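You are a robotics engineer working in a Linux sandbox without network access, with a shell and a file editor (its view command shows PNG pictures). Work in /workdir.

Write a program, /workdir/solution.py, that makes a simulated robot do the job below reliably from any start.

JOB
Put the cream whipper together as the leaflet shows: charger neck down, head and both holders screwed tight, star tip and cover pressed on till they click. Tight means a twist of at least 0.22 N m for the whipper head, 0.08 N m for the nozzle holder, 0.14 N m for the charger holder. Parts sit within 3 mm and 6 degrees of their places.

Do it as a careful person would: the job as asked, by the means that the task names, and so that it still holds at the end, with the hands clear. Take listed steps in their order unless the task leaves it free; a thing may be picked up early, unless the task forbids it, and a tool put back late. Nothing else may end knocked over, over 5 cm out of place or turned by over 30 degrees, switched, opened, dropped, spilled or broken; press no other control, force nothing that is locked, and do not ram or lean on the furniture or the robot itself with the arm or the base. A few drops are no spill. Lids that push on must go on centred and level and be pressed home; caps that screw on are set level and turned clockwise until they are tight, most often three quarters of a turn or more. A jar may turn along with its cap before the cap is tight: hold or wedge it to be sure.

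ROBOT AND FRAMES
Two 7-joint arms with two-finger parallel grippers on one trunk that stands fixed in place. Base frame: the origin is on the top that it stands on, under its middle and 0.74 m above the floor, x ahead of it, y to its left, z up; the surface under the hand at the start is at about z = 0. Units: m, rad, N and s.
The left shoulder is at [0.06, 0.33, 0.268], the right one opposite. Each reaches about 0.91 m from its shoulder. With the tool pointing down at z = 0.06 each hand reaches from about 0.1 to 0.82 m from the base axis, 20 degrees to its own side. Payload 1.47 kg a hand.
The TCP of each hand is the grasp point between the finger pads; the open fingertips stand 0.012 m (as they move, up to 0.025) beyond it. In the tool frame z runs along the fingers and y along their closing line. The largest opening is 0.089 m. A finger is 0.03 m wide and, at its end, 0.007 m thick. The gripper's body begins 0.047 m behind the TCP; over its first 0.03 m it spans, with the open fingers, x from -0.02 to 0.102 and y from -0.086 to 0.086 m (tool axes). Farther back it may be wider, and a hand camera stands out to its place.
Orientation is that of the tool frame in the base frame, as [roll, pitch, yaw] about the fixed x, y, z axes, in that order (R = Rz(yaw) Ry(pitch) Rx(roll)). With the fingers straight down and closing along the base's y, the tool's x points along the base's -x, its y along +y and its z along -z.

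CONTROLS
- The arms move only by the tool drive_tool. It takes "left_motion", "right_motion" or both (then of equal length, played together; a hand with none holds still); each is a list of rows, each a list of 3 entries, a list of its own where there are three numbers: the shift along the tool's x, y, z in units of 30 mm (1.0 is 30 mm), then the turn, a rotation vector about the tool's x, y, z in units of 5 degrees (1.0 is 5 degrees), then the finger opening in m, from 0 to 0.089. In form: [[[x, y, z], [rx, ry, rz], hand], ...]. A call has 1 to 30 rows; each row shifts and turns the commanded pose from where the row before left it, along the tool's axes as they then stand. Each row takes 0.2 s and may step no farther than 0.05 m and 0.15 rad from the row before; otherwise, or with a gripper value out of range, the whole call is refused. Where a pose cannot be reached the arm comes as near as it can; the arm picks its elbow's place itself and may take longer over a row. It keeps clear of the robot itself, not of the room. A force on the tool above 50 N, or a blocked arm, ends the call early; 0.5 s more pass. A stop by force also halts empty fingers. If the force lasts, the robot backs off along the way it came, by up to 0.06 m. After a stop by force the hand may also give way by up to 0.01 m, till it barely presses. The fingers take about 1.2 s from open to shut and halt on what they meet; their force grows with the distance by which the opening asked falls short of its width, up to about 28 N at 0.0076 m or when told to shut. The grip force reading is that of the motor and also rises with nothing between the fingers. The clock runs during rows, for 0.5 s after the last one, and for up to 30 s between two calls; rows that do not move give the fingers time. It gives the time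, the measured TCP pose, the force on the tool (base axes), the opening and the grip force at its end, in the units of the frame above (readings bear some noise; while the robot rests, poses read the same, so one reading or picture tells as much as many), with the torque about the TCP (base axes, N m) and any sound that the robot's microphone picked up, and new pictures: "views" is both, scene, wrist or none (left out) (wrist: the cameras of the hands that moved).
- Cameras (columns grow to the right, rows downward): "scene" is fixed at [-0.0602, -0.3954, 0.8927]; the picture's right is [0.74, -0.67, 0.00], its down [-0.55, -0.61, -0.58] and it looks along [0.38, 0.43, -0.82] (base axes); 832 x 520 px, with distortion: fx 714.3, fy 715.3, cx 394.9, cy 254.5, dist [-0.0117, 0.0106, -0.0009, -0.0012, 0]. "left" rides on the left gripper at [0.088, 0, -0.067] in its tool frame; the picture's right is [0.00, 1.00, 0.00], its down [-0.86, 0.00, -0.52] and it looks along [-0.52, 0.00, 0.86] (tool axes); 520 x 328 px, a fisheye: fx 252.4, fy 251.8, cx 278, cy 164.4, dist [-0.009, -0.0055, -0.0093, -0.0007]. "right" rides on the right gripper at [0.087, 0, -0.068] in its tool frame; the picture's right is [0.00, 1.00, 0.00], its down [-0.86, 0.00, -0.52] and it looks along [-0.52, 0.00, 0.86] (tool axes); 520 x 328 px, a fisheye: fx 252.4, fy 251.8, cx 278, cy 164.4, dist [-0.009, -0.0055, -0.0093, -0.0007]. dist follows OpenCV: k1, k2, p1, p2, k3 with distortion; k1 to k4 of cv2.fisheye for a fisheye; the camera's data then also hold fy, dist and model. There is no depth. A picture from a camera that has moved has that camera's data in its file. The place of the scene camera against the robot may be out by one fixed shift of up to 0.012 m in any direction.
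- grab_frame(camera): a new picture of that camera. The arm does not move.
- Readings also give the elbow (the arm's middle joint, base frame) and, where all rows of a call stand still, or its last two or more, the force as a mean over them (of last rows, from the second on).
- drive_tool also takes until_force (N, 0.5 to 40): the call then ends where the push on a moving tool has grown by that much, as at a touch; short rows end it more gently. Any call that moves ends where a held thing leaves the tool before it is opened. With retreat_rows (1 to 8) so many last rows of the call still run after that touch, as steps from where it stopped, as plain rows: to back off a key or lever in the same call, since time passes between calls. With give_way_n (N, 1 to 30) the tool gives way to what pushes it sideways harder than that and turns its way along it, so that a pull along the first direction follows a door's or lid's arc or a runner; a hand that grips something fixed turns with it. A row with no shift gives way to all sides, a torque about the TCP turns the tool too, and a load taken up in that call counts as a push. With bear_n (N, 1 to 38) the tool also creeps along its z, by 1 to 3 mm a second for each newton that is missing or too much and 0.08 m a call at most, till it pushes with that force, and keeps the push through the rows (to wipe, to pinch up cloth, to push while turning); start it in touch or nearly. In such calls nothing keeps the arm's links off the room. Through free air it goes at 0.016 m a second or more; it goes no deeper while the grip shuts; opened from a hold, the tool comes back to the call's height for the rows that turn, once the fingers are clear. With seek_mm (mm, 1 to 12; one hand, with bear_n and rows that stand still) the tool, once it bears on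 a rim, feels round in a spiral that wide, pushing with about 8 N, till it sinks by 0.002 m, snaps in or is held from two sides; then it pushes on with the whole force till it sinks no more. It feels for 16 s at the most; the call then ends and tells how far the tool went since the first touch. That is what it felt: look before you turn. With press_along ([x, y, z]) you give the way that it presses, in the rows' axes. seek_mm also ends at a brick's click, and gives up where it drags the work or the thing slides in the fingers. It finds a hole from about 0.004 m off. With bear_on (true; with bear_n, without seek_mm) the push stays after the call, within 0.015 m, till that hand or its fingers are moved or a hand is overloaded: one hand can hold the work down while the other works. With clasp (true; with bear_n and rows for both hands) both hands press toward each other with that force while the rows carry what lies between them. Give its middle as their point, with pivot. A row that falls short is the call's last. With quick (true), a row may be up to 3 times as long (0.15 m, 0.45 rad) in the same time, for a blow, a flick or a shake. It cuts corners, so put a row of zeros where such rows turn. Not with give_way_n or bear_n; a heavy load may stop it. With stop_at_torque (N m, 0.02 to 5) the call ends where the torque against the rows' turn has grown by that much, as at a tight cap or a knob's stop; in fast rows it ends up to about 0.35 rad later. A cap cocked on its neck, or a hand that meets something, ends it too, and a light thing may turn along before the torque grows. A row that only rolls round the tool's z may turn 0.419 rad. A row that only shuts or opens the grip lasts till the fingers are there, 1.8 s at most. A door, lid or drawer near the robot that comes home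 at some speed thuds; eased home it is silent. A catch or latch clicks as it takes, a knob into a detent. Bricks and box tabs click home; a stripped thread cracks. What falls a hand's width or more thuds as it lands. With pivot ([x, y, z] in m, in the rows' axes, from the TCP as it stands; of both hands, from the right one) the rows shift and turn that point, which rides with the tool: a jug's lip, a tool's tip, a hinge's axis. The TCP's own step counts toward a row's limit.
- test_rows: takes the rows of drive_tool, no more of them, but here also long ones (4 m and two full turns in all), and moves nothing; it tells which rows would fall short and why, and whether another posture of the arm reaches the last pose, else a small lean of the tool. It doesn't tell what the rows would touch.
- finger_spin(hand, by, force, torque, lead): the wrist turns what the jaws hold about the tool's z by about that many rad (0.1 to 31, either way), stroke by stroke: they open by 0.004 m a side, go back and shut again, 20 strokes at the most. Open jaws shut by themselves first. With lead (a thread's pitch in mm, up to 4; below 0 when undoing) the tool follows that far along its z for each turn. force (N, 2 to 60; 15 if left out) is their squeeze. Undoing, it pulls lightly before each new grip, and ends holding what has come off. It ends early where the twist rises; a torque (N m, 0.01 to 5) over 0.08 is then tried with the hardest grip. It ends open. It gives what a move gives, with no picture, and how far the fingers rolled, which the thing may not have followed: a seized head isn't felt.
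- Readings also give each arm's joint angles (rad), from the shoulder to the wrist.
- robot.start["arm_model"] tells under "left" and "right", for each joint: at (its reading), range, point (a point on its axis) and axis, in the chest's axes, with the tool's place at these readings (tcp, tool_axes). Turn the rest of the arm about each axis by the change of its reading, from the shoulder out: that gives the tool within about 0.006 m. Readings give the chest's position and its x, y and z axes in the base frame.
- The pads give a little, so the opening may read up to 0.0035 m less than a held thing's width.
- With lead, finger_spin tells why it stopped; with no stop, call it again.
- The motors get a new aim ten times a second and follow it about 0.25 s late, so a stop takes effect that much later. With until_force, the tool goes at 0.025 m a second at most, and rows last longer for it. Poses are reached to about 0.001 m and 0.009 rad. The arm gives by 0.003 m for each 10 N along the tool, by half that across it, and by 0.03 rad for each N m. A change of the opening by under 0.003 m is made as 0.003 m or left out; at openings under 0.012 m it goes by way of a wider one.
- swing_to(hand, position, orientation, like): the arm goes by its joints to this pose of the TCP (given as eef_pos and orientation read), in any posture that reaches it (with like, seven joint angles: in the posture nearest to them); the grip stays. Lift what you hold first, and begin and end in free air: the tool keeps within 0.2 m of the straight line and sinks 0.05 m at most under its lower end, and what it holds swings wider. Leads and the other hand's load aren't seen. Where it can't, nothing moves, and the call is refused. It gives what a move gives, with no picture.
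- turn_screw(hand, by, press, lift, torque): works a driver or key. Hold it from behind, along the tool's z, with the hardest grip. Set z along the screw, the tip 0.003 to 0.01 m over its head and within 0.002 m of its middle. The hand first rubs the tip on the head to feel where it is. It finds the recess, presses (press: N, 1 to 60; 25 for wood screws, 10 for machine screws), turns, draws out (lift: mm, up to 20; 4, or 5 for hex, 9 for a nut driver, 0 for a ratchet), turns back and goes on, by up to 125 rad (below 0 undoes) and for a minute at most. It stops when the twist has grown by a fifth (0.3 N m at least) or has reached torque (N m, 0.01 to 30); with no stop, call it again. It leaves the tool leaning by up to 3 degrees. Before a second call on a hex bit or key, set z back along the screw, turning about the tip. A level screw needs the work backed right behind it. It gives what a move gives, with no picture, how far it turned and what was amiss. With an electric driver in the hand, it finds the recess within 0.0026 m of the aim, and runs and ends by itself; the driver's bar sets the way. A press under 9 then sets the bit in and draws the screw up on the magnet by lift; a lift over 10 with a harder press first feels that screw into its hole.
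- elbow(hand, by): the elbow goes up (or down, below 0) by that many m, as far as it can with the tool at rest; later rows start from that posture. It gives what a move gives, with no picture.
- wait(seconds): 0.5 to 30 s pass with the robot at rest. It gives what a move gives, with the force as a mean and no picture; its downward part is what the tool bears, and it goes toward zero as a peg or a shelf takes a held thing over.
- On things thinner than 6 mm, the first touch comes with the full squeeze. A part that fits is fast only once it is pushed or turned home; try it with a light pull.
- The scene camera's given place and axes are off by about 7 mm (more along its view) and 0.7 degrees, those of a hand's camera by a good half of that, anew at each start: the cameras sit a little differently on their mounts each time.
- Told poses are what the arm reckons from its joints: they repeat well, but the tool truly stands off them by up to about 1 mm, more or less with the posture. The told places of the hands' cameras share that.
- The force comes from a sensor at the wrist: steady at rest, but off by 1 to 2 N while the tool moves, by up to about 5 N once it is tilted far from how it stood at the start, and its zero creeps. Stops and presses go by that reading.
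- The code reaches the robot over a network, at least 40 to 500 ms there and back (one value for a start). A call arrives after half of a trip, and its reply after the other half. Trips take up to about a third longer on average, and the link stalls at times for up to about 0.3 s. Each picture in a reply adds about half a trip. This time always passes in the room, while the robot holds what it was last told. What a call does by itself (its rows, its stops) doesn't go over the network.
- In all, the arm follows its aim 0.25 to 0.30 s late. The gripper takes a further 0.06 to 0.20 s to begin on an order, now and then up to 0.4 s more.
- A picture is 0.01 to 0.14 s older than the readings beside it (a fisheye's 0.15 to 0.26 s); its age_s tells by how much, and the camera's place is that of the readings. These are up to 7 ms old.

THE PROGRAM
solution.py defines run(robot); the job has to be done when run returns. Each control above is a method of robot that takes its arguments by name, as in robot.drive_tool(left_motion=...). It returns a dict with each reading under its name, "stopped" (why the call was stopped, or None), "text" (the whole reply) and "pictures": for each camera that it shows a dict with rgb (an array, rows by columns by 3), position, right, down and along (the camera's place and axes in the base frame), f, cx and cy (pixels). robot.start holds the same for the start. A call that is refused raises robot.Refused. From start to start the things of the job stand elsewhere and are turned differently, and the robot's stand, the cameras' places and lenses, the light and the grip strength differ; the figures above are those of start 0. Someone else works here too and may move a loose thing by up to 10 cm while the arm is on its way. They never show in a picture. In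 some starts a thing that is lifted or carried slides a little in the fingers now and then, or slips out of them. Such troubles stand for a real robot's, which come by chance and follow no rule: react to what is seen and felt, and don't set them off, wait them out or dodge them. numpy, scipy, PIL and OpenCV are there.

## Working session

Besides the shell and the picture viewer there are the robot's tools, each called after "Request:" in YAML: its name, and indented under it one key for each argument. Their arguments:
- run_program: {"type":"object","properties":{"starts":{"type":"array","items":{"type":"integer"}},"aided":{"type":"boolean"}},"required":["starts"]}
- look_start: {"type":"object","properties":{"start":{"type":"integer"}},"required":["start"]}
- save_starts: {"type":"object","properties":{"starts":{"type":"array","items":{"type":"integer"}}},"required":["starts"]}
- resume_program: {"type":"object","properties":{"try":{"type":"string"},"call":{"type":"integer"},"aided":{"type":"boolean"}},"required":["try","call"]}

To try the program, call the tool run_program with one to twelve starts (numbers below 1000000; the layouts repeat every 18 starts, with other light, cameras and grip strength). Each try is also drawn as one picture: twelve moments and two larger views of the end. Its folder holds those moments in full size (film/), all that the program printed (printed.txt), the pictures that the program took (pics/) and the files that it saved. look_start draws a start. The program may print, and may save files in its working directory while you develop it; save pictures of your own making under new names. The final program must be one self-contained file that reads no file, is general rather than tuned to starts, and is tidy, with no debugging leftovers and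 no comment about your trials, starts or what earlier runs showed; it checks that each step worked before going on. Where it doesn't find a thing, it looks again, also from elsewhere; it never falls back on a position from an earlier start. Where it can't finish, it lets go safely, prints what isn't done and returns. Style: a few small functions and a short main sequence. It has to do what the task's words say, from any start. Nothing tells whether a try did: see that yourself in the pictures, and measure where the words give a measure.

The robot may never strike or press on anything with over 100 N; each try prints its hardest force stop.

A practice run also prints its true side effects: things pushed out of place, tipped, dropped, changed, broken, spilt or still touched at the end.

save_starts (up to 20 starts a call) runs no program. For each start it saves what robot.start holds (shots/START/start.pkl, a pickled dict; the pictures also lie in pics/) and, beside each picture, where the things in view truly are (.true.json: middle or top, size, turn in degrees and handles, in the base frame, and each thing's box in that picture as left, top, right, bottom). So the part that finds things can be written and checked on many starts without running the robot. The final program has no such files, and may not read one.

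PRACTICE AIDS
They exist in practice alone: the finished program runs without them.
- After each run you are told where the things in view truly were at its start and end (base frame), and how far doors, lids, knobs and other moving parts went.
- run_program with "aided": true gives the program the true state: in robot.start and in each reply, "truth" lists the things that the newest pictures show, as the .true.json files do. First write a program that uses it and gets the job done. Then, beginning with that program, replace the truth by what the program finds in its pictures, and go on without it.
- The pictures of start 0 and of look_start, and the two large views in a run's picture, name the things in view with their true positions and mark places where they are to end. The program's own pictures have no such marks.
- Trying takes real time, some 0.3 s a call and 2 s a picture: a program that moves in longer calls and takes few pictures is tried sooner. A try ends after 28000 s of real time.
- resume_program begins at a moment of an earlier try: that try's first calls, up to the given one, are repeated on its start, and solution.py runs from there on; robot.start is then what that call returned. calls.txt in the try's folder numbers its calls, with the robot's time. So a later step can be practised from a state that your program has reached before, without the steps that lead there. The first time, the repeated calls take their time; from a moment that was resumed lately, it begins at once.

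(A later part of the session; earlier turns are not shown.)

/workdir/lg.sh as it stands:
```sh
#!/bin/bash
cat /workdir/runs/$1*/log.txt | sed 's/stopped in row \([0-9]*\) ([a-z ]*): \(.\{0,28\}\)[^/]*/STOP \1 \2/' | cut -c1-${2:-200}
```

```bash
cd /workdir; cat src/f_handling.py ex2.py xcell.py rec.py solution.py
```

```text
# ---------------------------------------------------------------- taking and placing

SPINS = frame(axes=turn(rad(np.arange(0, 360, 15))[:, None] * Z))


def bands(name):
    """Where the jaws can close on a part: (opening, offset of their middle from its axis, from height, to height)."""
    if name == "sleeve":
        return np.array([(7.3, 26.2, 0, 45), (7.3, -26.2, 0, 45)]) * MM
    return [(2 * a[0], 0, a[1], b[1]) for a, b in PARTS[name].solids[0][0].sides if a[0] == b[0] and b[1] - a[1] > 4 * MM]


@functools.cache
def holds(name):
    """Ways to hold a part: (cost, lean from its axis, width in mm, tool pose in its frame).

    The soft sleeve is pinched by its wall. The gasket creeps toward the fingertips, so it is taken deep.
    """
    found = []
    for width, offset, low, high in bands(name):
        lean, aside, height = grid(rad(np.arange(-150, 151, 15)), np.arange(-9, 10, 3) * MM,
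                                   np.arange(low - 9 * MM, high + 12 * MM, 2 * MM)).reshape(-1, 3).T
        tips = frame(np.c_[aside, 0 * aside + offset, height], turn(lean[:, None] * Y) @ DOWN)
        line = place(inv(tips), spread(low * Z, high * Z, MM))
        touch = (np.abs(line[..., 0]) < 13.5 * MM) & (-38 * MM < line[..., 2]) & (line[..., 2] < -0.4 * MM)
        length = touch.sum(1)
        off_middle = np.abs((line[..., 0] * touch).sum(1)) / np.maximum(length, 1)
        cost = (0.25 * np.abs(lean) + 0.8 * (1 - np.minimum(length / 17, 1)) + 8 * off_middle
                + 15 * np.abs(aside + 0.006 * np.sin(lean)) + (60 if name == "gasket" else -2) * height)
        tools = tips @ frame(-fingertip(width) * Z)
        found += [(cost[k], abs(lean[k]), width / MM, tools[k]) for k in np.flatnonzero(length >= min(7, touch.shape[1] - 1))]
    return found


def room_for(tools, width, spare, things, within=0.012):
    """How much room the hand has at these poses, shut and opened by `spare` mm, and on its way up from them."""
    room = np.full(len(tools), within)
    for opening, lift in [(0, 0), (spare, 0), (spare, 0.015), (spare, 0.04), (spare, 0.075)]:
        free = room > 0
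        if free.any():
            points = place(shifted(tools[free], lift * Z), gripper(round(width + opening)).surface[::2])
            room[free] = np.minimum(room[free], clearance(points, things, within))
    return room


def squared(part):
    """The pose of a turned part, turned about its axis so that its y is level."""
    return frame(part.pose[:3, 3], axes_from(part.axis, Z + 0.01 * X)) if len(part.solids) == 1 else part.pose


def grasps(cell, part, goals, upright):
    """Grasps with room both where the part is and at some of its goals: (cost, tool pose, width, opening, goals' tools)."""
    ground = [ROOM, *cell.boards]
    near = [thing for thing in (TRUNK, *cell.things) if thing is not part and thing not in ground]
    tilt = np.arccos(np.clip(part.axis[2], -1, 1))
    ranked = [(cost + 0.5 * (lean - tilt) ** 2, lean, *rest) for cost, lean, *rest in holds(part.name)]
    for cost, lean, width, hold in sorted(ranked, key=lambda hold: hold[0]):
        tools = squared(part) @ SPINS @ hold
        tools = tools[(tools[:, 2, 2] < -0.4) & (np.abs(tools[:, 2, 1]) < 0.13 + 0.2 * (abs(part.axis[2]) > 0.9))]
        tools = tools[clearance(place(tools, gripper(round(width)).surface[:230]), ground) > 0.8 * MM]
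        if len(tools) and (lean == 0 or not upright):
            tools = tools[clearance(place(tools, gripper(round(width + 3)).surface), [part]) > 0.9 * MM]
            at_goal = room_for(goals @ hold, width, 7, ground + near, 3 * MM) if len(tools) else np.zeros(len(goals))
            ends = (goals @ hold)[at_goal > max(MM, 0.7 * at_goal.max())]
            for spare, haste in [(16, 0), (8, 0.15)] * bool(len(ends)):
                low, room = room_for(tools, width, spare, ground, 3 * MM), room_for(tools, width, spare, near)
                costs = cost + haste + 40 * (0.012 - room) + 100 * (6 * MM - low - at_goal.max()) + 2 * np.abs(tools[:, 2, 1])
                yield cost, [(costs[k], tools[k], width, width + spare, ends)
                             for k in np.flatnonzero((low > 1.3 * MM) & (room > 2 * MM))]


def plan_grasp(cell, part, goals, upright=False):
    """The best (arm, tool pose, width, opening) to take the part and bring it to one of the goals, or None."""
    things, options = [ROOM, TRUNK, *cell.things], []
    for least, more in itertools.chain(grasps(cell, part, goals, upright), [(np.inf, [])]):
        options = sorted(options + more, key=lambda option: option[0])
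        while options and (options[0][0] < least + 0.1 or len(options) > 150):
            batch, options = options[:16], options[16:]
            costs, tools = map(np.array, list(zip(*batch))[:2])
            strains = [np.maximum(*[arm.reach(shifted(tools, lift * Z), things)[1] for lift in (0, CRUISE)]) for arm in cell.arms]
            totals = costs + 0.15 * np.array(strains)
            for side, k in zip(*np.unravel_index(np.argsort(totals, None)[:6], totals.shape)):
                if np.isfinite(totals[side, k]) and cell.arms[side].reach(batch[k][4], things)[1].min() < 2.5:
                    return cell.arms[side], *batch[k][1:4]
    return None


def apart(angles, other):
    return np.abs((angles - other + np.pi) % (2 * np.pi) - np.pi)


def bearing(vector):
    return np.arctan2(vector[..., 1], vector[..., 0])


def look_round(cell, target, count=3, distance=0.19):
    """Pictures of a place from above and from several sides, taken by the arm that has it easiest."""
    above = frame(target + 0.1 * Z, DOWN)[None]
    arm = min(cell.arms, key=lambda arm: arm.reach(above, [ROOM])[1][0] + 0.5 * norm(arm.pose[:3, 3] - target) + 9 * bool(arm.load))
    arm.other.park()
    arm.rise()
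    arm.grip(OPEN)
    goals, choices = arm.viewpoints(target, rad(np.arange(0, 360, 20)), rad([58, 70, 46]), [distance, distance + 0.04], [0], [0, 0.3])
    costs = 2 * np.abs(choices[:, 1] - rad(58)) + 8 * choices[:, 2] + 0.5 * choices[:, 4]
    costs += 20 * np.maximum(CRUISE + 0.015 - goals[:, 2, 3], 0)
    views = []
    for _ in range(count):
        chosen = arm.go(goals, costs)
        costs = costs + np.maximum(rad(100) - apart(choices[:, 0], choices[chosen, 0]), 0)
        views.append(arm.look())
    return views


def watch(arm, target):
    """Bring the other hand's camera to where it sees the target from another side than this hand's does."""
    own = bearing((arm.pose @ arm.camera.mount)[:3, 3] - target)
    goals, choices = arm.other.viewpoints(target, own + rad(np.r_[-135:-44:15, 45:136:15]), rad([12, 24, 36]), [0.15, 0.18, 0.22],
                                          rad([0, 90, -90, 180]), [-0.3, 0, 0.15])
    eyes = (goals @ arm.other.camera.mount)[:, :3, 3]
    sight = target + (eyes - target)[:, None] * np.linspace(0.12, 0.9, 25)[:, None]
    blocked = np.maximum(6 * MM - clearance(sight, [arm.hand, *arm.cell.things]), 0)
    costs = 0.6 * np.abs(apart(choices[:, 0], own) - rad(100)) + np.abs(choices[:, 1] - rad(22)) + 10 * choices[:, 2]
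    arm.other.go(goals, costs + 0.5 * np.abs(choices[:, 4]) + 200 * blocked, 0.022)


def pick(cell, part, arm, tool, width, opening, squeeze):
    arm.other.park()
    arm.rise()
    arm.grip(opening * MM)
    arm.go(arm.raised(tool)[None], within=3 * MM)
    arm.line(shifted(tool, 0.012 * Z))
    if arm.line(tool, until_force=8):
        raise Trouble(f"the hand met something on its way down to the {part.name}")
    arm.grip((width - squeeze) * MM)
    held = inv(arm.pose) @ part.pose
    arm.load = part.at(held)
    cell.things.remove(part)
    arm.line(shifted(arm.pose, 0.012 * Z), step=0.004)
    arm.rise()
from xcell import *
from rec import *
def tr(c,*ns):
    for name,k,r in c.robot.log[::-1]:
        if name=='grab_frame': return [(t['name'][-8:],t['centre'],t['foot_top_z'],t['tilt'],t['yaw']) for t in r['truth'] if any(n in t['name'] for n in ns)]
def setup(c):
    c.seats={'bottle':HERE};c.whipper=c.parts['bottle']
def seat(c,name,x,z):
    c.seats[name]=mm(x,0,z);W=Thing('whipper',[(s,T@at) for n,T in c.seats.items() for s,at in PARTS[n].solids],c.whipper.pose)
    c.things[c.things.index(c.whipper)]=W;c.whipper=W
def refit(c,p):
    V=look_round(c,p.centre);old=p.centre
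    sl=LEVEL if p.axis[2]>0.999 else FREE
    m=fit(V,{p:sl},[t for t in c.things if t is not p],reaches=(6,3,2),drift=0.3*MM);print(p.name,'refit',np.round(m,2),(p.centre-old)*1e3,p.axis)
def align(c,arm,at,hover,n=3,tag=''):
    W=c.whipper
    for i in range(n):
        V=[arm.look(),arm.other.look()];held=arm.carried[0];w0=W.pose;h0=held.pose
        others=[arm.hand,arm.other.hand]+[t for t in c.things if t is not W]
        m=fit(V,{held:np.array([2,2,2,40,40,100*(held.name=='head')])*MM,W:LEVEL*[.3,.3,0,0,0,.2*('head' in c.seats)]+[0,0,0.5*MM,0,0,0]},others,reaches=(8,4,2) if i==0 else (3,2),drift=0.4*MM)
        arm.load=held.at(inv(arm.pose)@held.pose)
        goal=(W.pose@at)[:3,3]+hover*Z
        rot=np.cross(held.axis,Z);err=goal-held.pose[:3,3]
        print(' align',held.name,np.round(m,2),'held moved',(held.centre-held.at(h0).centre)*1e3,'W',(W.pose-w0)[:3,3]*1e3,'err',err*1e3,'rot',np.degrees(rot))
        geo.sheet([overlay(v,[held,W],(held.pose[:3,3]),0.05,450,others) for v in V],2,f'al_{held.name[:9].replace(" ","")}{tag}.png')
        if norm(err[:2])<0.3*MM and norm(rot)<rad(0.7): break
        arm.line(twisted(arm.pose,np.r_[err,rot],held.pose[:3,3]))
def bring(c,p,at,hover,squeeze=8,plan_at=0):
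    goal=c.whipper.pose@at;refit(c,p)
    g=plan_grasp(c,p,shifted(goal,plan_at*Z)@SPINS);arm=g[0];h=inv(p.pose)@g[1]@frame(fingertip(g[2]*MM)*Z)
    print('grasp',arm.side,g[2:],h[:3,3]*1e3,h[:3,2])
    if p.name=='gasket':
        arm.other.park();arm.rise();arm.grip(g[3]*MM);arm.go(arm.raised(g[1])[None],within=3*MM)
        for k in range(5):
            arm.grip(g[3]*MM);arm.line(g[1],until_force=8);arm.grip(40.6*MM);held=inv(arm.pose)@p.pose@mm(z=-3);arm.line(shifted(arm.pose,0.024*Z));arm.look();print(tr(c,'gasket'))
            z=tr(c,'gasket')[0][1][2]
            if z>0.0375: held=inv(arm.pose)@shifted(p.pose,(z-0.022)*Z);break
            if z>0.027: arm.line(shifted(arm.pose,(0.0235-z)*Z))
        arm.load=p.at(held);c.things.remove(p);arm.rise()
    else: pick(c,p,*g,squeeze)
    tools=frame(goal[:3,3])@SPINS@inv(arm.load.pose)
    room=room_for(shifted(tools,plan_at*Z),g[2],7,c.things,3*MM);tools=tools[room>0.7*room.max()]
    k=arm.go(shifted(tools,(hover+0.02)*Z),within=3*MM);arm.line(shifted(tools[k],hover*Z))
    watch(arm,goal[:3,3]+(hover-0.003)*Z);align(c,arm,at,hover)
    return arm
def lower(c,arm,z,force=3,step=1.5*MM):
    while (d:=arm.carried[0].pose[2,3]-z)>0.7*MM:
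        st=arm.line(shifted(arm.pose,-min(d,28*step)*Z),step=step,until_force=force)
        if st or d<28*step: break
    print(' lowered to',arm.carried[0].pose[:3,3]*1e3,arm.reading('ft_force'))
def release(c,arm,x,z,spare=7,lift=0.06):
    held=arm.carried[0];arm.grip(arm.reading('opening')+spare*MM);arm.load=None
    if held.name=='head': c.whipper.pose=frame(c.whipper.pose[:3,3],axes_from(Z,held.pose[:3,0]))
    arm.line(shifted(arm.pose,lift*Z));seat(c,held.name,x,z)
def check(c,arm,name,tag=''):
    W=c.whipper;p=PARTS[name].at(W.pose@c.seats[name]);rest=Thing('w',[(s,T@at) for n,T in c.seats.items() if n!=name for s,at in PARTS[n].solids],W.pose)
    V=[arm.look(),arm.other.look()];others=[arm.hand,arm.other.hand]+[t for t in c.things if t is not W]
    m=fit(V,{p:FREE*[.2,.2,.4,.1,.1,.1],rest:LEVEL*.2},others,reaches=(8,4,2),drift=0.3*MM);print(' check',name,np.round(m,2),(inv(rest.pose)@p.pose)[:3,3]*1e3,p.axis)
    geo.sheet([overlay(v,[p,rest],p.centre,0.07,450,[arm.hand]) for v in V],2,f'ck_{name[:9].replace(" ","")}{tag}.png')
def steady(c,sweep):
    W=c.whipper;ch=grid(rad(np.arange(0,360,10)),rad([2,6,10]),[0.073,0.078],[0.014]).reshape(-1,4)
    tools=frame(W.pose[:3,3]+ch[:,2:3]*Z,turn(ch[:,:1]*Z)@turn((np.pi/2-ch[:,1:2])*Y)@DOWN)@frame(-0.014*Z)
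    hand=gripper(70).surface[::2]
    room=np.min([clearance(place(tools@frame(-b*Z),hand),[ROOM,TRUNK,*c.things],0.008) for b in (0,0.03,0.06)],0)
    tools,ch=tools[room>0.005],ch[room>0.005];best=[]
    for a in c.arms:
        st=np.maximum(a.reach(tools,[ROOM,TRUNK,*c.things])[1],a.reach(tools@frame(-0.06*Z),[ROOM,TRUNK,*c.things])[1])+4*ch[:,1]+20*ch[:,2];best.append(st);print('steady',a.side,np.isfinite(st).sum(),st.min(),ch[st.argmin()],tools[st.argmin()][:3,0])
    return tools,best
def hold_bottle(c,arm):
    tools,best=steady(c,None);st=best[c.arms.index(arm)];ok=np.isfinite(st);tools=tools[ok]
    arm.rise();arm.grip(0.07);k=arm.go(tools@frame(-0.06*Z),st[ok],within=4*MM)
    arm.line(tools[k],until_force=5);arm.grip(0.044);print('holding',arm.reading('opening'),arm.reading('ft_force'))
def inh(c,arm,n):
    arm.look();t=tr(c,n)[0];print('   in hand',n,place(inv(arm.pose),np.array([t[1]]))[0]*1e3,'tilt',t[3],'o',arm.reading('opening'),'tip %.1f'%(fingertip(arm.reading('opening'))*1e3))
def top(c,arm,x,ztip,width,spins=SPINS):
    tools=c.whipper.pose@mm(x,0,ztip)@spins@frame(axes=DOWN)@frame(-fingertip(width*MM)*Z)
    return tools
def rewhip(c,z=False):
    W=c.whipper;V=look_round(c,W.pose[:3,3]+0.14*Z,distance=0.17);w0=W.pose
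    print('whipper',np.round(fit(V,{W:LEVEL},[t for t in c.things if t is not W],reaches=(8,4,2),drift=0.3*MM),2),(W.pose-w0)[:3,3]*1e3,'x heading',np.degrees(bearing(w0[:3,0])),np.degrees(bearing(W.pose[:3,0])))
def done(a): a.park();a.other.park()
import sys; sys.path.insert(0,'/workdir')
from dev import *
import pickle,traceback
class XCell:
    def __init__(s,robot,start=None):
        s.robot=robot;s.state=robot.start;s.things=[];s.P=[]
        if start is not None:
            import types
            s0=pickle.load(open(f'/workdir/shots/{start}/start.pkl','rb'));s.robot=types.SimpleNamespace(start=s0);s.state=s0
        s.arms=[Arm(s,h) for h in('left','right')];s.robot=robot;s.state=robot.start
    def shot(s,arm,tag=''):
        v=arm.look();s.P.append(dict(tag=tag,h=arm.side,T=arm.pose,pic=v.lens,r={k:x for k,x in s.state.items() if k not in('pictures','arm_model')}));return v
    def save(s): pickle.dump(s.P,open('data.pkl','wb'));sys.stdout.flush()
def which_start():
    import os;return int(os.getcwd().split('start')[-1].split('_')[0])
def seed(c,s):
    G=pickle.load(open('/workdir/gt.pkl','rb'))[s]
    F=[f.at(p) for f,p in zip((LEFT_BOARD,RIGHT_BOARD,LEAFLET),G['F'])];c.boards=F[:2]
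    c.parts={m.name:m.at(G['parts'][m.name]) for m in TN.values()};c.things=F+list(c.parts.values())
    for a in c.arms: a.camera.error=G['cams'][a.side]
# development wrapper: logs every call, keeps pictures, makes checkpoints
import pickle,sys,time,numpy as np
class Rec:
    def __init__(s,robot,n=0):
        s.r=robot;s.start=robot.start;s.Refused=robot.Refused;s.n=n;s.verbose=True;s.log=[]
    def __getattr__(s,name):
        f=getattr(s.r,name)
        def call(**k):
            s.n+=1
            try: r=f(**k)
            except s.Refused as e: print(f'  #{s.n} {name} REFUSED {e}');raise
            s.log.append((name,k,r))
            if name not in('swing_to','wait','grab_frame') or r.get('stopped'):
                h=k.get('hand') or ('left' if 'left_motion' in k else 'right')
                opt={a:(np.round(b,2).tolist() if np.ndim(b) else b) for a,b in k.items() if 'motion' not in a and a not in('hand','like','position','orientation')}
                known=('time','left_','right_','chest','joint','left joints allow','right joints allow')
                extra=' / '.join(l for l in r['text'].split('\n') if l.strip() and not l.startswith(known))
                if extra or s.verbose: print(f"  #{s.n} {r['time']:.0f}s {name[:6]} {h[0]} {opt or ''} p{np.round(np.array(r[h+'_eef_pos'])*1e3,1)} F{np.round(r[h+'_ft_force'],1)} Mz{r[h+'_ft_torque'][2]:.3f} o{r[h+'_opening']*1e3:.1f} g{r[h+'_gripper_force']:.0f} j7 {r[h+'_joint angles'][6]:.2f} {extra[:400]}")
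            return r
        return call
def checkpoint(c,name,**more):
    rb=c.robot;c.robot=None;pickle.dump((c,rb.n,more),open(f'ck_{name}.pkl','wb'));c.robot=rb;print('CHECKPOINT',name,rb.n,flush=True)
def restore(robot,fn):
    c,n,more=pickle.load(open(fn,'rb'));c.robot=Rec(robot,n);return c,more
import sys; sys.path.insert(0,'/workdir')
from ex2 import *
def run(robot):
    sys.stdout=open('log.txt','w');c,m=restore(robot,'/workdir/runs/029_start1/ck_tight.pkl');c.robot.verbose=False;L,R=c.arms;P=c.parts
    try:
        R.line(shifted(R.pose,0.06*Z));L.grip(0.07);L.line(L.pose@frame(-0.06*Z));done(R);seat(c,'head',0,107);c.whipper.pose[2,3]=0;rewhip(c)
        a=bring(c,P['piston'],mm(NOZZLE_PORT,0,140),0.026);lower(c,a,0.125,step=MM);release(c,a,NOZZLE_PORT,135);check(c,a,'piston');print(tr(c,'piston','bottle'));done(a)
        checkpoint(c,'piston')
        a=bring(c,P['nozzle holder'],mm(NOZZLE_PORT,0,156),0.022);lower(c,a,0.145,step=MM);a.other.look();print(tr(c,'nozzle','bottle'));release(c,a,NOZZLE_PORT,a.carried[0].pose[2,3]*1e3);check(c,a,'nozzle holder');print(tr(c,'nozzle','bottle'));done(a)
        checkpoint(c,'nozzle')
    except Exception: traceback.print_exc(file=sys.stdout)
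    sys.stdout.flush()
```

```bash
cd /workdir; cat dev.py data.py fake.py geo.py cal0.py t10.py gt.py survey_exp.py; ./lg.sh 030 220; ls runs | tail -50 | tr '\n' ' '
```

```text
from whip import *
from data import *
import geo,time
np.set_printoptions(precision=2,suppress=True,linewidth=200)
def views_of(P,cams=None):
    cams=cams or {q['h']:Camera(q['pic'],q['T']) for q in P}
    return [View(q['pic'],cams[q['h']],gripper(round(1000*q['r'][q['h']+'_opening']) if 'r' in q else 89).at(q['T'])) for q in P],cams
def overlay(view,things,c=None,half=None,n=400,others=(),gamma=0.7):
    rgb=(255*(view.lens['rgb']/255.)**gamma).astype(np.uint8)
    if c is None: k=2;o=np.zeros(2);im=cv2.resize(rgb,None,fx=2,fy=2,interpolation=cv2.INTER_CUBIC);f=lambda p:(p+0.5)*2-0.5
    else:
        pc=view.pixel(np.array(c,float));k=n/2/(half*252/norm(view.eye-c))
        M=np.array([[k,0,n/2-k*pc[0]],[0,k,n/2-k*pc[1]]]);im=cv2.warpAffine(rgb,M,(n,n),flags=cv2.INTER_CUBIC);f=lambda p:p*k+M[:,2]
    for t in things:
        e=Edges(view,t,[o for o in (*things,*others) if o is not t],2)
        for p,m in zip(f(e.pixels),e.match()):
            cv2.circle(im,tuple(np.round(p*16).astype(int)),14,(0,255,0) if m>0.4 else (255,0,255),-1,cv2.LINE_AA,4)
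    return im
def furniture_truth(s):
    t=truth(s);out=[]
    for th in(LEFT_BOARD,RIGHT_BOARD): out.append(th.at(frame(t[th.name]['centre'][:2]+[0],turn(Z*rad(t[th.name]['yaw']+90)))))
    l=t['leaflet'];out.append(LEAFLET.at(frame(l['centre'][:2]+[0],turn(Z*rad(l['yaw']+90)))@mm(-96.5)))
    return out
TN={'whipper bottle':BOTTLE,'grip sleeve':SLEEVE,'measuring tube':TUBE,'gasket':GASKET,'whipper head':HEAD,'valve piston':PISTON,'nozzle holder':NOZZLE_HOLDER,'cream charger':CHARGER,'charger holder':CHARGER_HOLDER,'star tip':TIP,'tip cover':COVER}
import pickle,json,glob,numpy as np
def survey(s): return pickle.load(open(glob.glob(f'/workdir/runs/00[67]_start{s}/data.pkl')[0],'rb'))
def truth(s):
    d={}
    for t in json.load(open(f'/workdir/shots/{s}/pics/000_scene.true.json'))['things']:
        n=t['name']
        if n=='drying board': n='left board' if t['size'][2]<0.03 else 'right board'
        d[n]=t
    return d
# kinematic stand-in for the robot (no physics, no pictures)
from dev import *
import pickle
class Fake:
    class Refused(Exception): pass
    def __init__(s,start):
        s.start=pickle.load(open(f'/workdir/shots/{start}/start.pkl','rb'));s.state={k:v for k,v in s.start.items()};s.state['stopped']=None;s.n=0;s.t=0;s.cell=None
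    def arm(s,h): return s.cell.arms[h=='right']
    def put(s,h,q,T=None):
        T=s.arm(h).chain(np.array(q)[None])[0][0] if T is None else T
        s.state[h+'_joint angles']=list(q);s.state[h+'_eef_pos']=list(T[:3,3]);s.state[h+'_orientation']=list(Rotation.from_matrix(T[:3,:3]).as_euler('xyz'))
    def out(s,dt): s.n+=1;s.t+=dt;s.state['time']=s.t;s.state['text']='';return dict(s.state)
    def swing_to(s,hand,position,orientation,like): s.put(hand,like);return s.out(2)
    def drive_tool(s,left_motion=None,right_motion=None,**k):
        h='left' if left_motion else 'right';a=s.arm(h);T=a.pose;q=a.posture[None]
        for sh,r,o in left_motion or right_motion:
            T=T@frame(np.array(sh)*0.03,turn(np.array(r)*rad(5)));q,ok=a.solve(T[None],q,0)
            if not ok[0]: print('   !! row falls short',h,np.round(q,2))
        s.put(h,q[0],T);s.state[h+'_opening']=o;return s.out(0.7+0.2*len(left_motion or right_motion))
    def wait(s,seconds): return s.out(seconds)
    def grab_frame(s,camera):
        a=s.arm(camera);C=a.pose@a.camera.told;p=dict(s.start['pictures'][camera]);p.update(position=C[:3,3],right=C[:3,0],down=C[:3,1],along=C[:3,2])
        return dict(s.out(0.5),pictures={camera:p})
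import numpy as np, cv2, pickle
def camT(p):
    T=np.eye(4);T[:3,:3]=np.array([p['right'],p['down'],p['along']]).T;T[:3,3]=p['position'];return T
def proj_cam(p,X):
    r=np.hypot(X[...,0],X[...,1]);th=np.arctan2(r,X[...,2]);k=p['dist'];t2=th*th
    d=th*(1+t2*(k[0]+t2*(k[1]+t2*(k[2]+t2*k[3]))))/np.maximum(r,1e-12)
    return np.stack([p['f']*X[...,0]*d+p['cx'],p['fy']*X[...,1]*d+p['cy']],-1)
def proj(p,X,C=None):
    C=camT(p) if C is None else C
    return proj_cam(p,(np.asarray(X)-C[:3,3])@C[:3,:3])
def rect(p,c,half,n=400,up=(0,0,1),C=None):
    C=camT(p) if C is None else C
    z=np.array(c)-C[:3,3];z/=np.linalg.norm(z);y=-np.array(up,float);y-=z*(y@z);y/=np.linalg.norm(y);x=np.cross(y,z)
    g=np.linspace(-half,half,n);X=np.array(c)+g[None,:,None]*x+g[:,None,None]*y
    uv=proj(p,X,C).astype(np.float32)
    return cv2.remap(p['rgb'],uv[...,0],uv[...,1],cv2.INTER_CUBIC)
def sheet(ims,cols,fn,gain=1.0):
    h,w=ims[0].shape[:2];rows=(len(ims)+cols-1)//cols
    W=np.zeros((rows*h,cols*w,3),np.uint8)
    for i,m in enumerate(ims): W[i//cols*h:i//cols*h+h,i%cols*w:i%cols*w+w]=m
    cv2.imwrite(fn,np.clip(W[...,::-1]*float(gain),0,255).astype(np.uint8))
from dev import *
def calibrate(s):
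    V,cams=views_of(survey(s)); F=furniture_truth(s)
    fit(V,{F[0]:LEVEL,F[1]:LEVEL,F[2]:FREE},reaches=(14,8,4),mounts=1)
    for v in V: v.__dict__.pop('clear',None)
    m=fit(V,{F[0]:LEVEL,F[1]:LEVEL,F[2]:FREE},reaches=(3,2),mounts=1)
    return V,cams,F,m
if __name__=='__main__':
    V,cams,F,m=calibrate(0);print(m,[c.error[:3,3]*1e3 for c in cams.values()])
    ims=[]
    for v in (V[0],V[8]):
        im=overlay(v,F);c=cv2.resize((v.clear>0).astype(np.uint8),None,fx=2,fy=2)
        cs,_=cv2.findContours(c,cv2.RETR_LIST,cv2.CHAIN_APPROX_NONE);cv2.drawContours(im,cs,-1,(0,255,255),1);ims.append(im)
    geo.sheet(ims,1,'v/a.png')
from xcell import *;from fake import *
import whip
s=1;rb=Fake(s);c=XCell(rb);rb.cell=c;seed(c,s);P=c.parts
p=P['measuring tube'];goal=P['bottle'].pose@mm(0,0,82.6)
look_round(c,p.centre)
g=plan_grasp(c,p,goal@SPINS);arm=g[0];pick(c,p,*g,8)
tools=frame(goal[:3,3])@SPINS@inv(arm.load.pose);k=arm.go(shifted(tools,0.06*Z),within=3*MM)
print(arm.side,arm.pose,arm.other.pose)
o=arm.other;orig=o.route
def route(goal):
    ends=np.array([o.posture,goal]);tools=o.chain(ends)[0];print(ends,tools[:,:3,3])
    for t in o.obstacles(): print(t.name,clearance(place(tools,o.outline()),[t]),clearance(o.links(ends),[t],0.1))
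    return orig(goal)
o.route=route
t=time.time();watch(arm,goal[:3,3]+0.037*Z);print(time.time()-t,rb.n)
# reference poses of every part in the 18 surveys: truth as seed, edges for the rest
from cal0 import *
from multiprocessing import Pool
def one(s):
    V,cams,F,m=calibrate(s);t=truth(s);out={}
    for n,mod in TN.items():
        c=np.array(t[n]['centre']);H=t[n]['size'][2];tl=rad(t[n]['tilt']);best=None
        U=sorted([v for v in V if v.sample(v.clear,v.pixel(c[None]))[0]>10],key=lambda v:norm(v.eye-c))[:9]
        for a in ([0] if t[n]['tilt']<2 or t[n]['tilt']>178 else np.arange(12)*np.pi/6):
            R=turn(heading(np.array(float(a)))*tl);mid=Z*H/2
            if mod is HEAD: R=R@turn(Z*rad(t[n]['yaw']));mid=np.array([0,0.0105,H/2])
            th=mod.at(frame(c-R@mid,R));sc=fit(U,{th:FREE*[.1,.1,.05,.5,.5,.5] if 1<t[n]['tilt']<179 else LEVEL*[.1,.1,0,0,0,.2]},F,reaches=(3,2))[0]
            sc-=abs(np.arccos(np.clip(th.axis[2],-1,1))-tl)*0.3
            if best is None or sc>best[0]: best=sc,th
        out[mod.name]=best[1].pose
        print(s,n,'%.2f'%best[0],t[n]['tilt'],(best[1].centre-c)*1e3,best[1].axis) if best[0]<0.45 else 0
    return dict(parts=out,F=[f.pose for f in F],cams={h:c.error for h,c in cams.items()})
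if __name__=='__main__':
    with Pool(2) as p: G=p.map(one,range(18))
    pickle.dump(G,open('gt.pkl','wb'))
import sys; sys.path.insert(0,'/workdir')
from exp import *
def run(robot):
    sys.stdout=open('log.txt','w');x=X(robot)
    park={'left':frame([0.22,0.52,0.35],turn([0,0,1.57])@DOWN),'right':frame([0.22,-0.52,0.35],turn([0,0,-1.57])@DOWN)}
    x.swing('left',park['left'])
    for h,sg in(('right',-1),('left',1)):
        for px,py,pz,az,tilt in((0.36,0.06,0.26,0,0),(0.36,0.24,0.26,10,-20),(0.34,0.2,0.24,80,0),(0.36,0.36,0.26,100,-25),(0.33,0.26,0.26,160,0),(0.36,0.06,0.26,190,-15),(0.24,0.14,0.26,270,10),(0.34,0.32,0.26,290,0)):
            R=turn([0,0,np.radians(sg*az)])@turn([0,-np.radians(tilt),0])@DOWN
            if x.swing(h,frame([px,sg*py,pz],R)): x.shot(h,'survey')
        x.swing(h,park[h])
    x.P[0]['start']={k:v for k,v in robot.start.items() if k!='pictures'}
    x.save();sys.stdout.flush()
whipper [0.58] [ 0.21  2.18 -0.  ] x heading 81.10534337808525 74.00886995678921
piston refit [0.61] [2.09 0.06 0.  ] [0. 0. 1.]
grasp left (np.float64(9.6), np.float64(25.6)) [-0.   0.  26.5] [ 0.  0. -1.]
 align piston [0.51 0.53] held moved [ 0.33 -0.52  1.89] W [-0.12 -0.43  0.42] err [-0.57 -0.51 -1.48] rot [ 0.   -0.12  0.  ]
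 align piston [0.52 0.53] held moved [ 0.02 -0.11 -0.3 ] W [0.05 0.03 0.26] err [-0.71 -0.15  0.28] rot [ 0.05 -0.46  0.  ]
 align piston [0.51 0.52] held moved [ 0.31 -0.06  0.12] W [-0.06 -0.03 -0.01] err [0.11 0.57 0.35] rot [-0.24  0.12  0.  ]
  #521 671s drive_ l {'until_force': 3} p[316.8  38.  191.9] F[-0.1  0.4  0.1] Mz-0.020 o9.9 g28 j7 -1.76 STOP 28 the force on the tool change
 lowered to [317.57  37.84 141.82] [-0.1  0.4  0.1]
 check piston [0.48 0.53] [-17.46   0.21 132.75] [0.01 0.   1.  ]
[('r bottle', [0.322, 0.054, 0.059], [0.0, 0.118], 0, -75.0), ('e piston', [0.317, 0.038, 0.159], [0.14, 0.178], 0, -56.0)]
CHECKPOINT piston 532
nozzle holder refit [0.44] [-0.32 -0.38  0.61] [-0.67  0.74 -0.01]
grasp right (np.float64(22.4), np.float64(38.4)) [-3.03  5.18 17.  ] [-0.49  0.83 -0.26]
 align nozzle holder [0.48 0.55] held moved [ 0.08  0.63 -0.42] W [ 0.46 -0.8  -1.02] err [ 0.19 -1.75 -1.09] rot [-0.34  1.34  0.  ]
 align nozzle holder [0.48 0.57] held moved [ 0.43  0.41 -0.42] W [ 0.02  0.16 -0.45] err [-0.43 -0.15  0.14] rot [ 0.58  0.82 -0.  ]
 align nozzle holder [0.49 0.57] held moved [-0.13 -0.12  0.08] W [-0.07 -0.14 -0.26] err [ 0.32  0.54 -0.22] rot [-0.19 -0.07  0.  ]
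  #574 745s drive_ r {'until_force': 3} p[327.3  21.  186.8] F[-1.7 -0.3  0.1] Mz-0.220 o22.9 g22 j7 -2.51 STOP 17 the force on the tool change
 lowered to [317.95  37.2  163.15] [-1.7 -0.3  0.1]
[('r bottle', [0.322, 0.054, 0.059], [0.0, 0.118], 0, -75.0), ('e holder', [0.317, 0.038, 0.181], [0.162, 0.201], 2, -61.0)]
 check nozzle holder [0.47 0.57] [-17.01   0.15 161.34] [ 0.01 -0.03  1.  ]
[('r bottle', [0.322, 0.054, 0.059], [0.0, 0.118], 0, -75.0), ('e holder', [0.317, 0.038, 0.179], [0.16, 0.198], 0, -54.0)]
CHECKPOINT nozzle 587
002_start11 003_start0 004_start0 005_start0 006_start0 006_start1 006_start2 006_start3 006_start4 006_start5 006_start6 006_start7 006_start8 007_start10 007_start11 007_start12 007_start13 007_start14 007_start15 007_start16 007_start17 007_start9 008_start0 009_start1 009_start3 009_start7 010_start1 011_start1 012_start1 013_start1 014_start1 015_start1 016_start1 017_start1 018_start1 019_start1 020_start1 021_start1 022_start1 023_start1 024_start1 025_start1 026_start1 027_start1 028_start1 029_start1 030_start1 
```

View /workdir/start0/pics/000_scene.png

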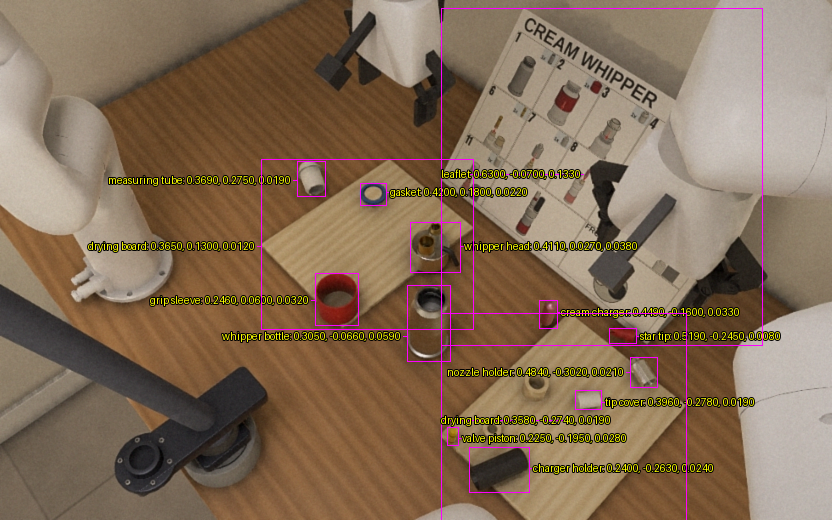

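```bash
cd /workdir; ls runs/029_start1 runs/030_start1 | head -60 | tr '\n' ' '; cat runs/029_start1/solution.py 2>/dev/null; ./lg.sh 029 200 | tail -42
```

```text
runs/029_start1: calls.txt ck_snug.pkl ck_tight.pkl film film.png log.txt pics printed.txt solution.py  runs/030_start1: al_nozzleho.png al_piston.png calls.txt ck_nozzle.pkl ck_nozzleho.png ck_piston.pkl ck_piston.png film film.png log.txt pics printed.txt solution.py import sys; sys.path.insert(0,'/workdir')
from ex2 import *
def run(robot):
    sys.stdout=open('log.txt','w');c,m=restore(robot,'/workdir/runs/028_start1/ck_turned.pkl');c.robot.verbose=False;L,R=c.arms;P=c.parts
    try:
        W=c.whipper;W.pose=twisted(W.pose,np.r_[0,0,0,-rad(270)*Z])
        for n in range(3):
            R.grip(0.072);R.line(shifted(R.pose,0.035*Z));V=[L.look(),R.look()];w0=W.pose;print(fit(V,{W:LEVEL*[.2,.2,0,0,0,.3]},[L.hand,R.hand],reaches=(8,4,2),drift=0.3*MM),(W.pose-w0)[:3,3]*1e3,W.pose[:3,3]*1e3,tr(c,'head','bottle'))
            T=top(c,R,0,112+18,57.4);room=room_for(T,61,11,[c.whipper,L.hand],0.01)
            ok=room>1.5*MM;T=T[ok];q,st=R.reach(T,R.obstacles())
            k=R.go(shifted(T,0.035*Z),q[:,6],within=0.004);R.line(T[k],until_force=5);R.grip(0)
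            for k in range(27):
                st=R.drive([(0*Z,rad(2.5)*Z)]*4,bear_n=4,stop_at_torque=0.15);W.pose=twisted(W.pose,np.r_[0,0,0,-rad(10)*Z])
                if st or R.reading('ft_torque')[2]>0.1: break
            if k<26: break
        L.look();print(tr(c,'head','bottle'));checkpoint(c,'snug');c.robot.verbose=True
        for k in range(14):
            R.drive([(0*Z,rad(1)*Z)]*2)
            if R.reading('ft_torque')[2]>0.36: break
        R.call('wait',seconds=2);print(R.reading('ft_torque'));L.look();print(tr(c,'head','bottle'));R.grip(0.072);checkpoint(c,'tight')
    except Exception: traceback.print_exc(file=sys.stdout)
    sys.stdout.flush()
  #411 520s drive_ r {'bear_n': 4, 'stop_at_torque': 0.15} p[321.8  53.3 150.4] F[ 1.3 -0.9  4.5] Mz0.000 o58.0 g28 j7 1.45 
  #412 521s drive_ r {'bear_n': 4, 'stop_at_torque': 0.15} p[321.9  53.1 150.3] F[0.6 0.1 3.6] Mz0.030 o58.0 g28 j7 1.62 
  #413 523s drive_ r {'bear_n': 4, 'stop_at_torque': 0.15} p[321.6  53.1 150.3] F[ 0.7 -1.   4.5] Mz0.060 o58.0 g28 j7 1.79 
  #414 524s drive_ r {'bear_n': 4, 'stop_at_torque': 0.15} p[321.7  53.  150.2] F[1.2 0.2 3. ] Mz-0.010 o58.0 g27 j7 1.97 
[np.float64(0.30146266569647656)] [ 0.3 -0.6  0. ] [321.64  52.8    0.46] [('r bottle', [0.322, 0.054, 0.059], [0.0, 0.118], 0, -75.0), ('per head', [0.324, 0.065, 0.137], [0.108, 0.166], 0, -11.0)]
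  #425 540s drive_ r {'until_force': 5} p[321.6  53.  152.4] F[-0.1 -0.4  0.4] Mz0.010 o71.5 g0 j7 -2.78 
  #427 543s drive_ r {'bear_n': 4, 'stop_at_torque': 0.15} p[321.4  53.7 152.3] F[-1.4 -2.1  4.5] Mz0.050 o58.0 g28 j7 -2.61 
  #428 544s drive_ r {'bear_n': 4, 'stop_at_torque': 0.15} p[321.3  53.6 152.3] F[-0.6 -0.9  3.1] Mz0.060 o58.0 g27 j7 -2.43 
  #429 546s drive_ r {'bear_n': 4, 'stop_at_torque': 0.15} p[321.3  53.6 152.2] F[-0.7 -0.9  4.7] Mz0.050 o58.0 g28 j7 -2.26 
  #430 547s drive_ r {'bear_n': 4, 'stop_at_torque': 0.15} p[321.2  53.6 152.2] F[-0.2 -0.5  3. ] Mz0.060 o58.0 g28 j7 -2.08 
  #431 549s drive_ r {'bear_n': 4, 'stop_at_torque': 0.15} p[321.   53.3 152.2] F[0.3 1.5 2.6] Mz0.050 o58.0 g28 j7 -1.91 
  #432 550s drive_ r {'bear_n': 4, 'stop_at_torque': 0.15} p[321.1  53.7 152.1] F[0.3 0.9 1.3] Mz0.050 o58.0 g27 j7 -1.74 
  #433 552s drive_ r {'bear_n': 4, 'stop_at_torque': 0.15} p[321.2  53.8 151.9] F[-0.8 -0.2  3.3] Mz0.050 o58.0 g28 j7 -1.56 
  #434 553s drive_ r {'bear_n': 4, 'stop_at_torque': 0.15} p[321.2  53.6 151.9] F[0.5 2.1 2.2] Mz0.010 o58.0 g28 j7 -1.39 
  #435 554s drive_ r {'bear_n': 4, 'stop_at_torque': 0.15} p[321.4  53.8 151.8] F[0.3 1.2 3.5] Mz0.010 o58.0 g28 j7 -1.22 
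  #436 556s drive_ r {'bear_n': 4, 'stop_at_torque': 0.15} p[321.3  53.8 151.8] F[-0.3  0.   3.7] Mz0.050 o58.0 g28 j7 -1.04 
  #437 557s drive_ r {'bear_n': 4, 'stop_at_torque': 0.15} p[321.3  53.6 151.9] F[1.  1.9 3. ] Mz0.050 o58.0 g27 j7 -0.87 
  #438 558s drive_ r {'bear_n': 4, 'stop_at_torque': 0.15} p[321.6  53.9 151.8] F[0.3 0.2 5.3] Mz0.050 o58.0 g28 j7 -0.70 
  #439 560s drive_ r {'bear_n': 4, 'stop_at_torque': 0.15} p[321.3  53.5 151.8] F[1.2 2.1 3.1] Mz0.060 o58.0 g28 j7 -0.52 
  #440 561s drive_ r {'bear_n': 4, 'stop_at_torque': 0.15} p[321.4  53.6 151.8] F[0.7 1.6 3.3] Mz0.050 o58.0 g28 j7 -0.35 
  #441 563s drive_ r {'bear_n': 4, 'stop_at_torque': 0.15} p[321.8  53.8 151.6] F[-0.1  1.   5.6] Mz0.060 o58.0 g27 j7 -0.17 
  #442 564s drive_ r {'bear_n': 4, 'stop_at_torque': 0.15} p[321.8  53.7 151.6] F[0.2 1.2 5.4] Mz0.060 o58.0 g27 j7 0.00 
  #443 566s drive_ r {'bear_n': 4, 'stop_at_torque': 0.15} p[321.8  53.6 151.5] F[0.1 1.4 4.9] Mz0.050 o58.0 g28 j7 0.17 
  #444 567s drive_ r {'bear_n': 4, 'stop_at_torque': 0.15} p[322.   53.7 151.5] F[0.4 1.6 3. ] Mz0.010 o58.0 g28 j7 0.36 
  #445 568s drive_ r {'bear_n': 4, 'stop_at_torque': 0.15} p[321.7  53.5 151.5] F[0.1 0.5 3.7] Mz0.050 o58.0 g27 j7 0.53 
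  #446 570s drive_ r {'bear_n': 4, 'stop_at_torque': 0.15} p[321.9  53.5 151.4] F[0.5 0.3 5.1] Mz0.060 o58.0 g27 j7 0.70 
  #447 571s drive_ r {'bear_n': 4, 'stop_at_torque': 0.15} p[321.7  53.5 151.4] F[0.7 0.6 3.7] Mz0.050 o58.0 g27 j7 0.88 
  #448 573s drive_ r {'bear_n': 4, 'stop_at_torque': 0.15} p[321.8  53.5 151.3] F[ 0.9 -0.5  3.4] Mz0.060 o58.0 g27 j7 1.06 
  #449 574s drive_ r {'bear_n': 4, 'stop_at_torque': 0.15} p[321.8  53.4 151.3] F[0.5 0.8 4.3] Mz0.030 o58.0 g28 j7 1.23 
  #450 575s drive_ r {'bear_n': 4, 'stop_at_torque': 0.15} p[321.9  53.4 151.2] F[-0.3 -0.7  4.9] Mz-0.010 o58.0 g28 j7 1.40 
  #451 577s drive_ r {'bear_n': 4, 'stop_at_torque': 0.15} p[321.9  53.3 151. ] F[-0.1 -0.2  5.9] Mz0.060 o58.0 g28 j7 1.57 
  #452 578s drive_ r {'bear_n': 4, 'stop_at_torque': 0.15} p[321.6  53.4 151. ] F[ 1.  -1.5  4. ] Mz0.060 o58.0 g27 j7 1.75 
  #453 580s drive_ r {'bear_n': 4, 'stop_at_torque': 0.15} p[321.6  53.4 150.7] F[ 0.2 -1.5  4.7] Mz0.180 o58.0 g28 j7 1.92 
[('r bottle', [0.322, 0.054, 0.059], [0.0, 0.118], 0, -75.0), ('per head', [0.312, 0.056, 0.136], [0.107, 0.164], 0, 79.0)]
CHECKPOINT snug 455
  #456 582s drive_ r  p[321.4  53.3 150.7] F[ 0.4 -0.9  5. ] Mz0.250 o58.0 g27 j7 1.95 
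  #457 583s drive_ r  p[321.5  53.3 150.7] F[ 0.8 -0.5  2.6] Mz0.240 o58.0 g28 j7 1.98 
  #458 584s drive_ r  p[321.4  53.3 150.7] F[ 0.7 -0.2  3.4] Mz0.370 o58.0 g28 j7 2.01 
[0.05 0.01 0.32]
[('r bottle', [0.322, 0.054, 0.059], [0.0, 0.118], 0, -76.0), ('per head', [0.312, 0.057, 0.135], [0.107, 0.164], 0, 74.0)]
  #462 589s drive_ r  p[321.3  53.4 149.1] F[-0.1 -0.4  0.4] Mz0.020 o72.3 g0 j7 2.02 
CHECKPOINT tight 462
```

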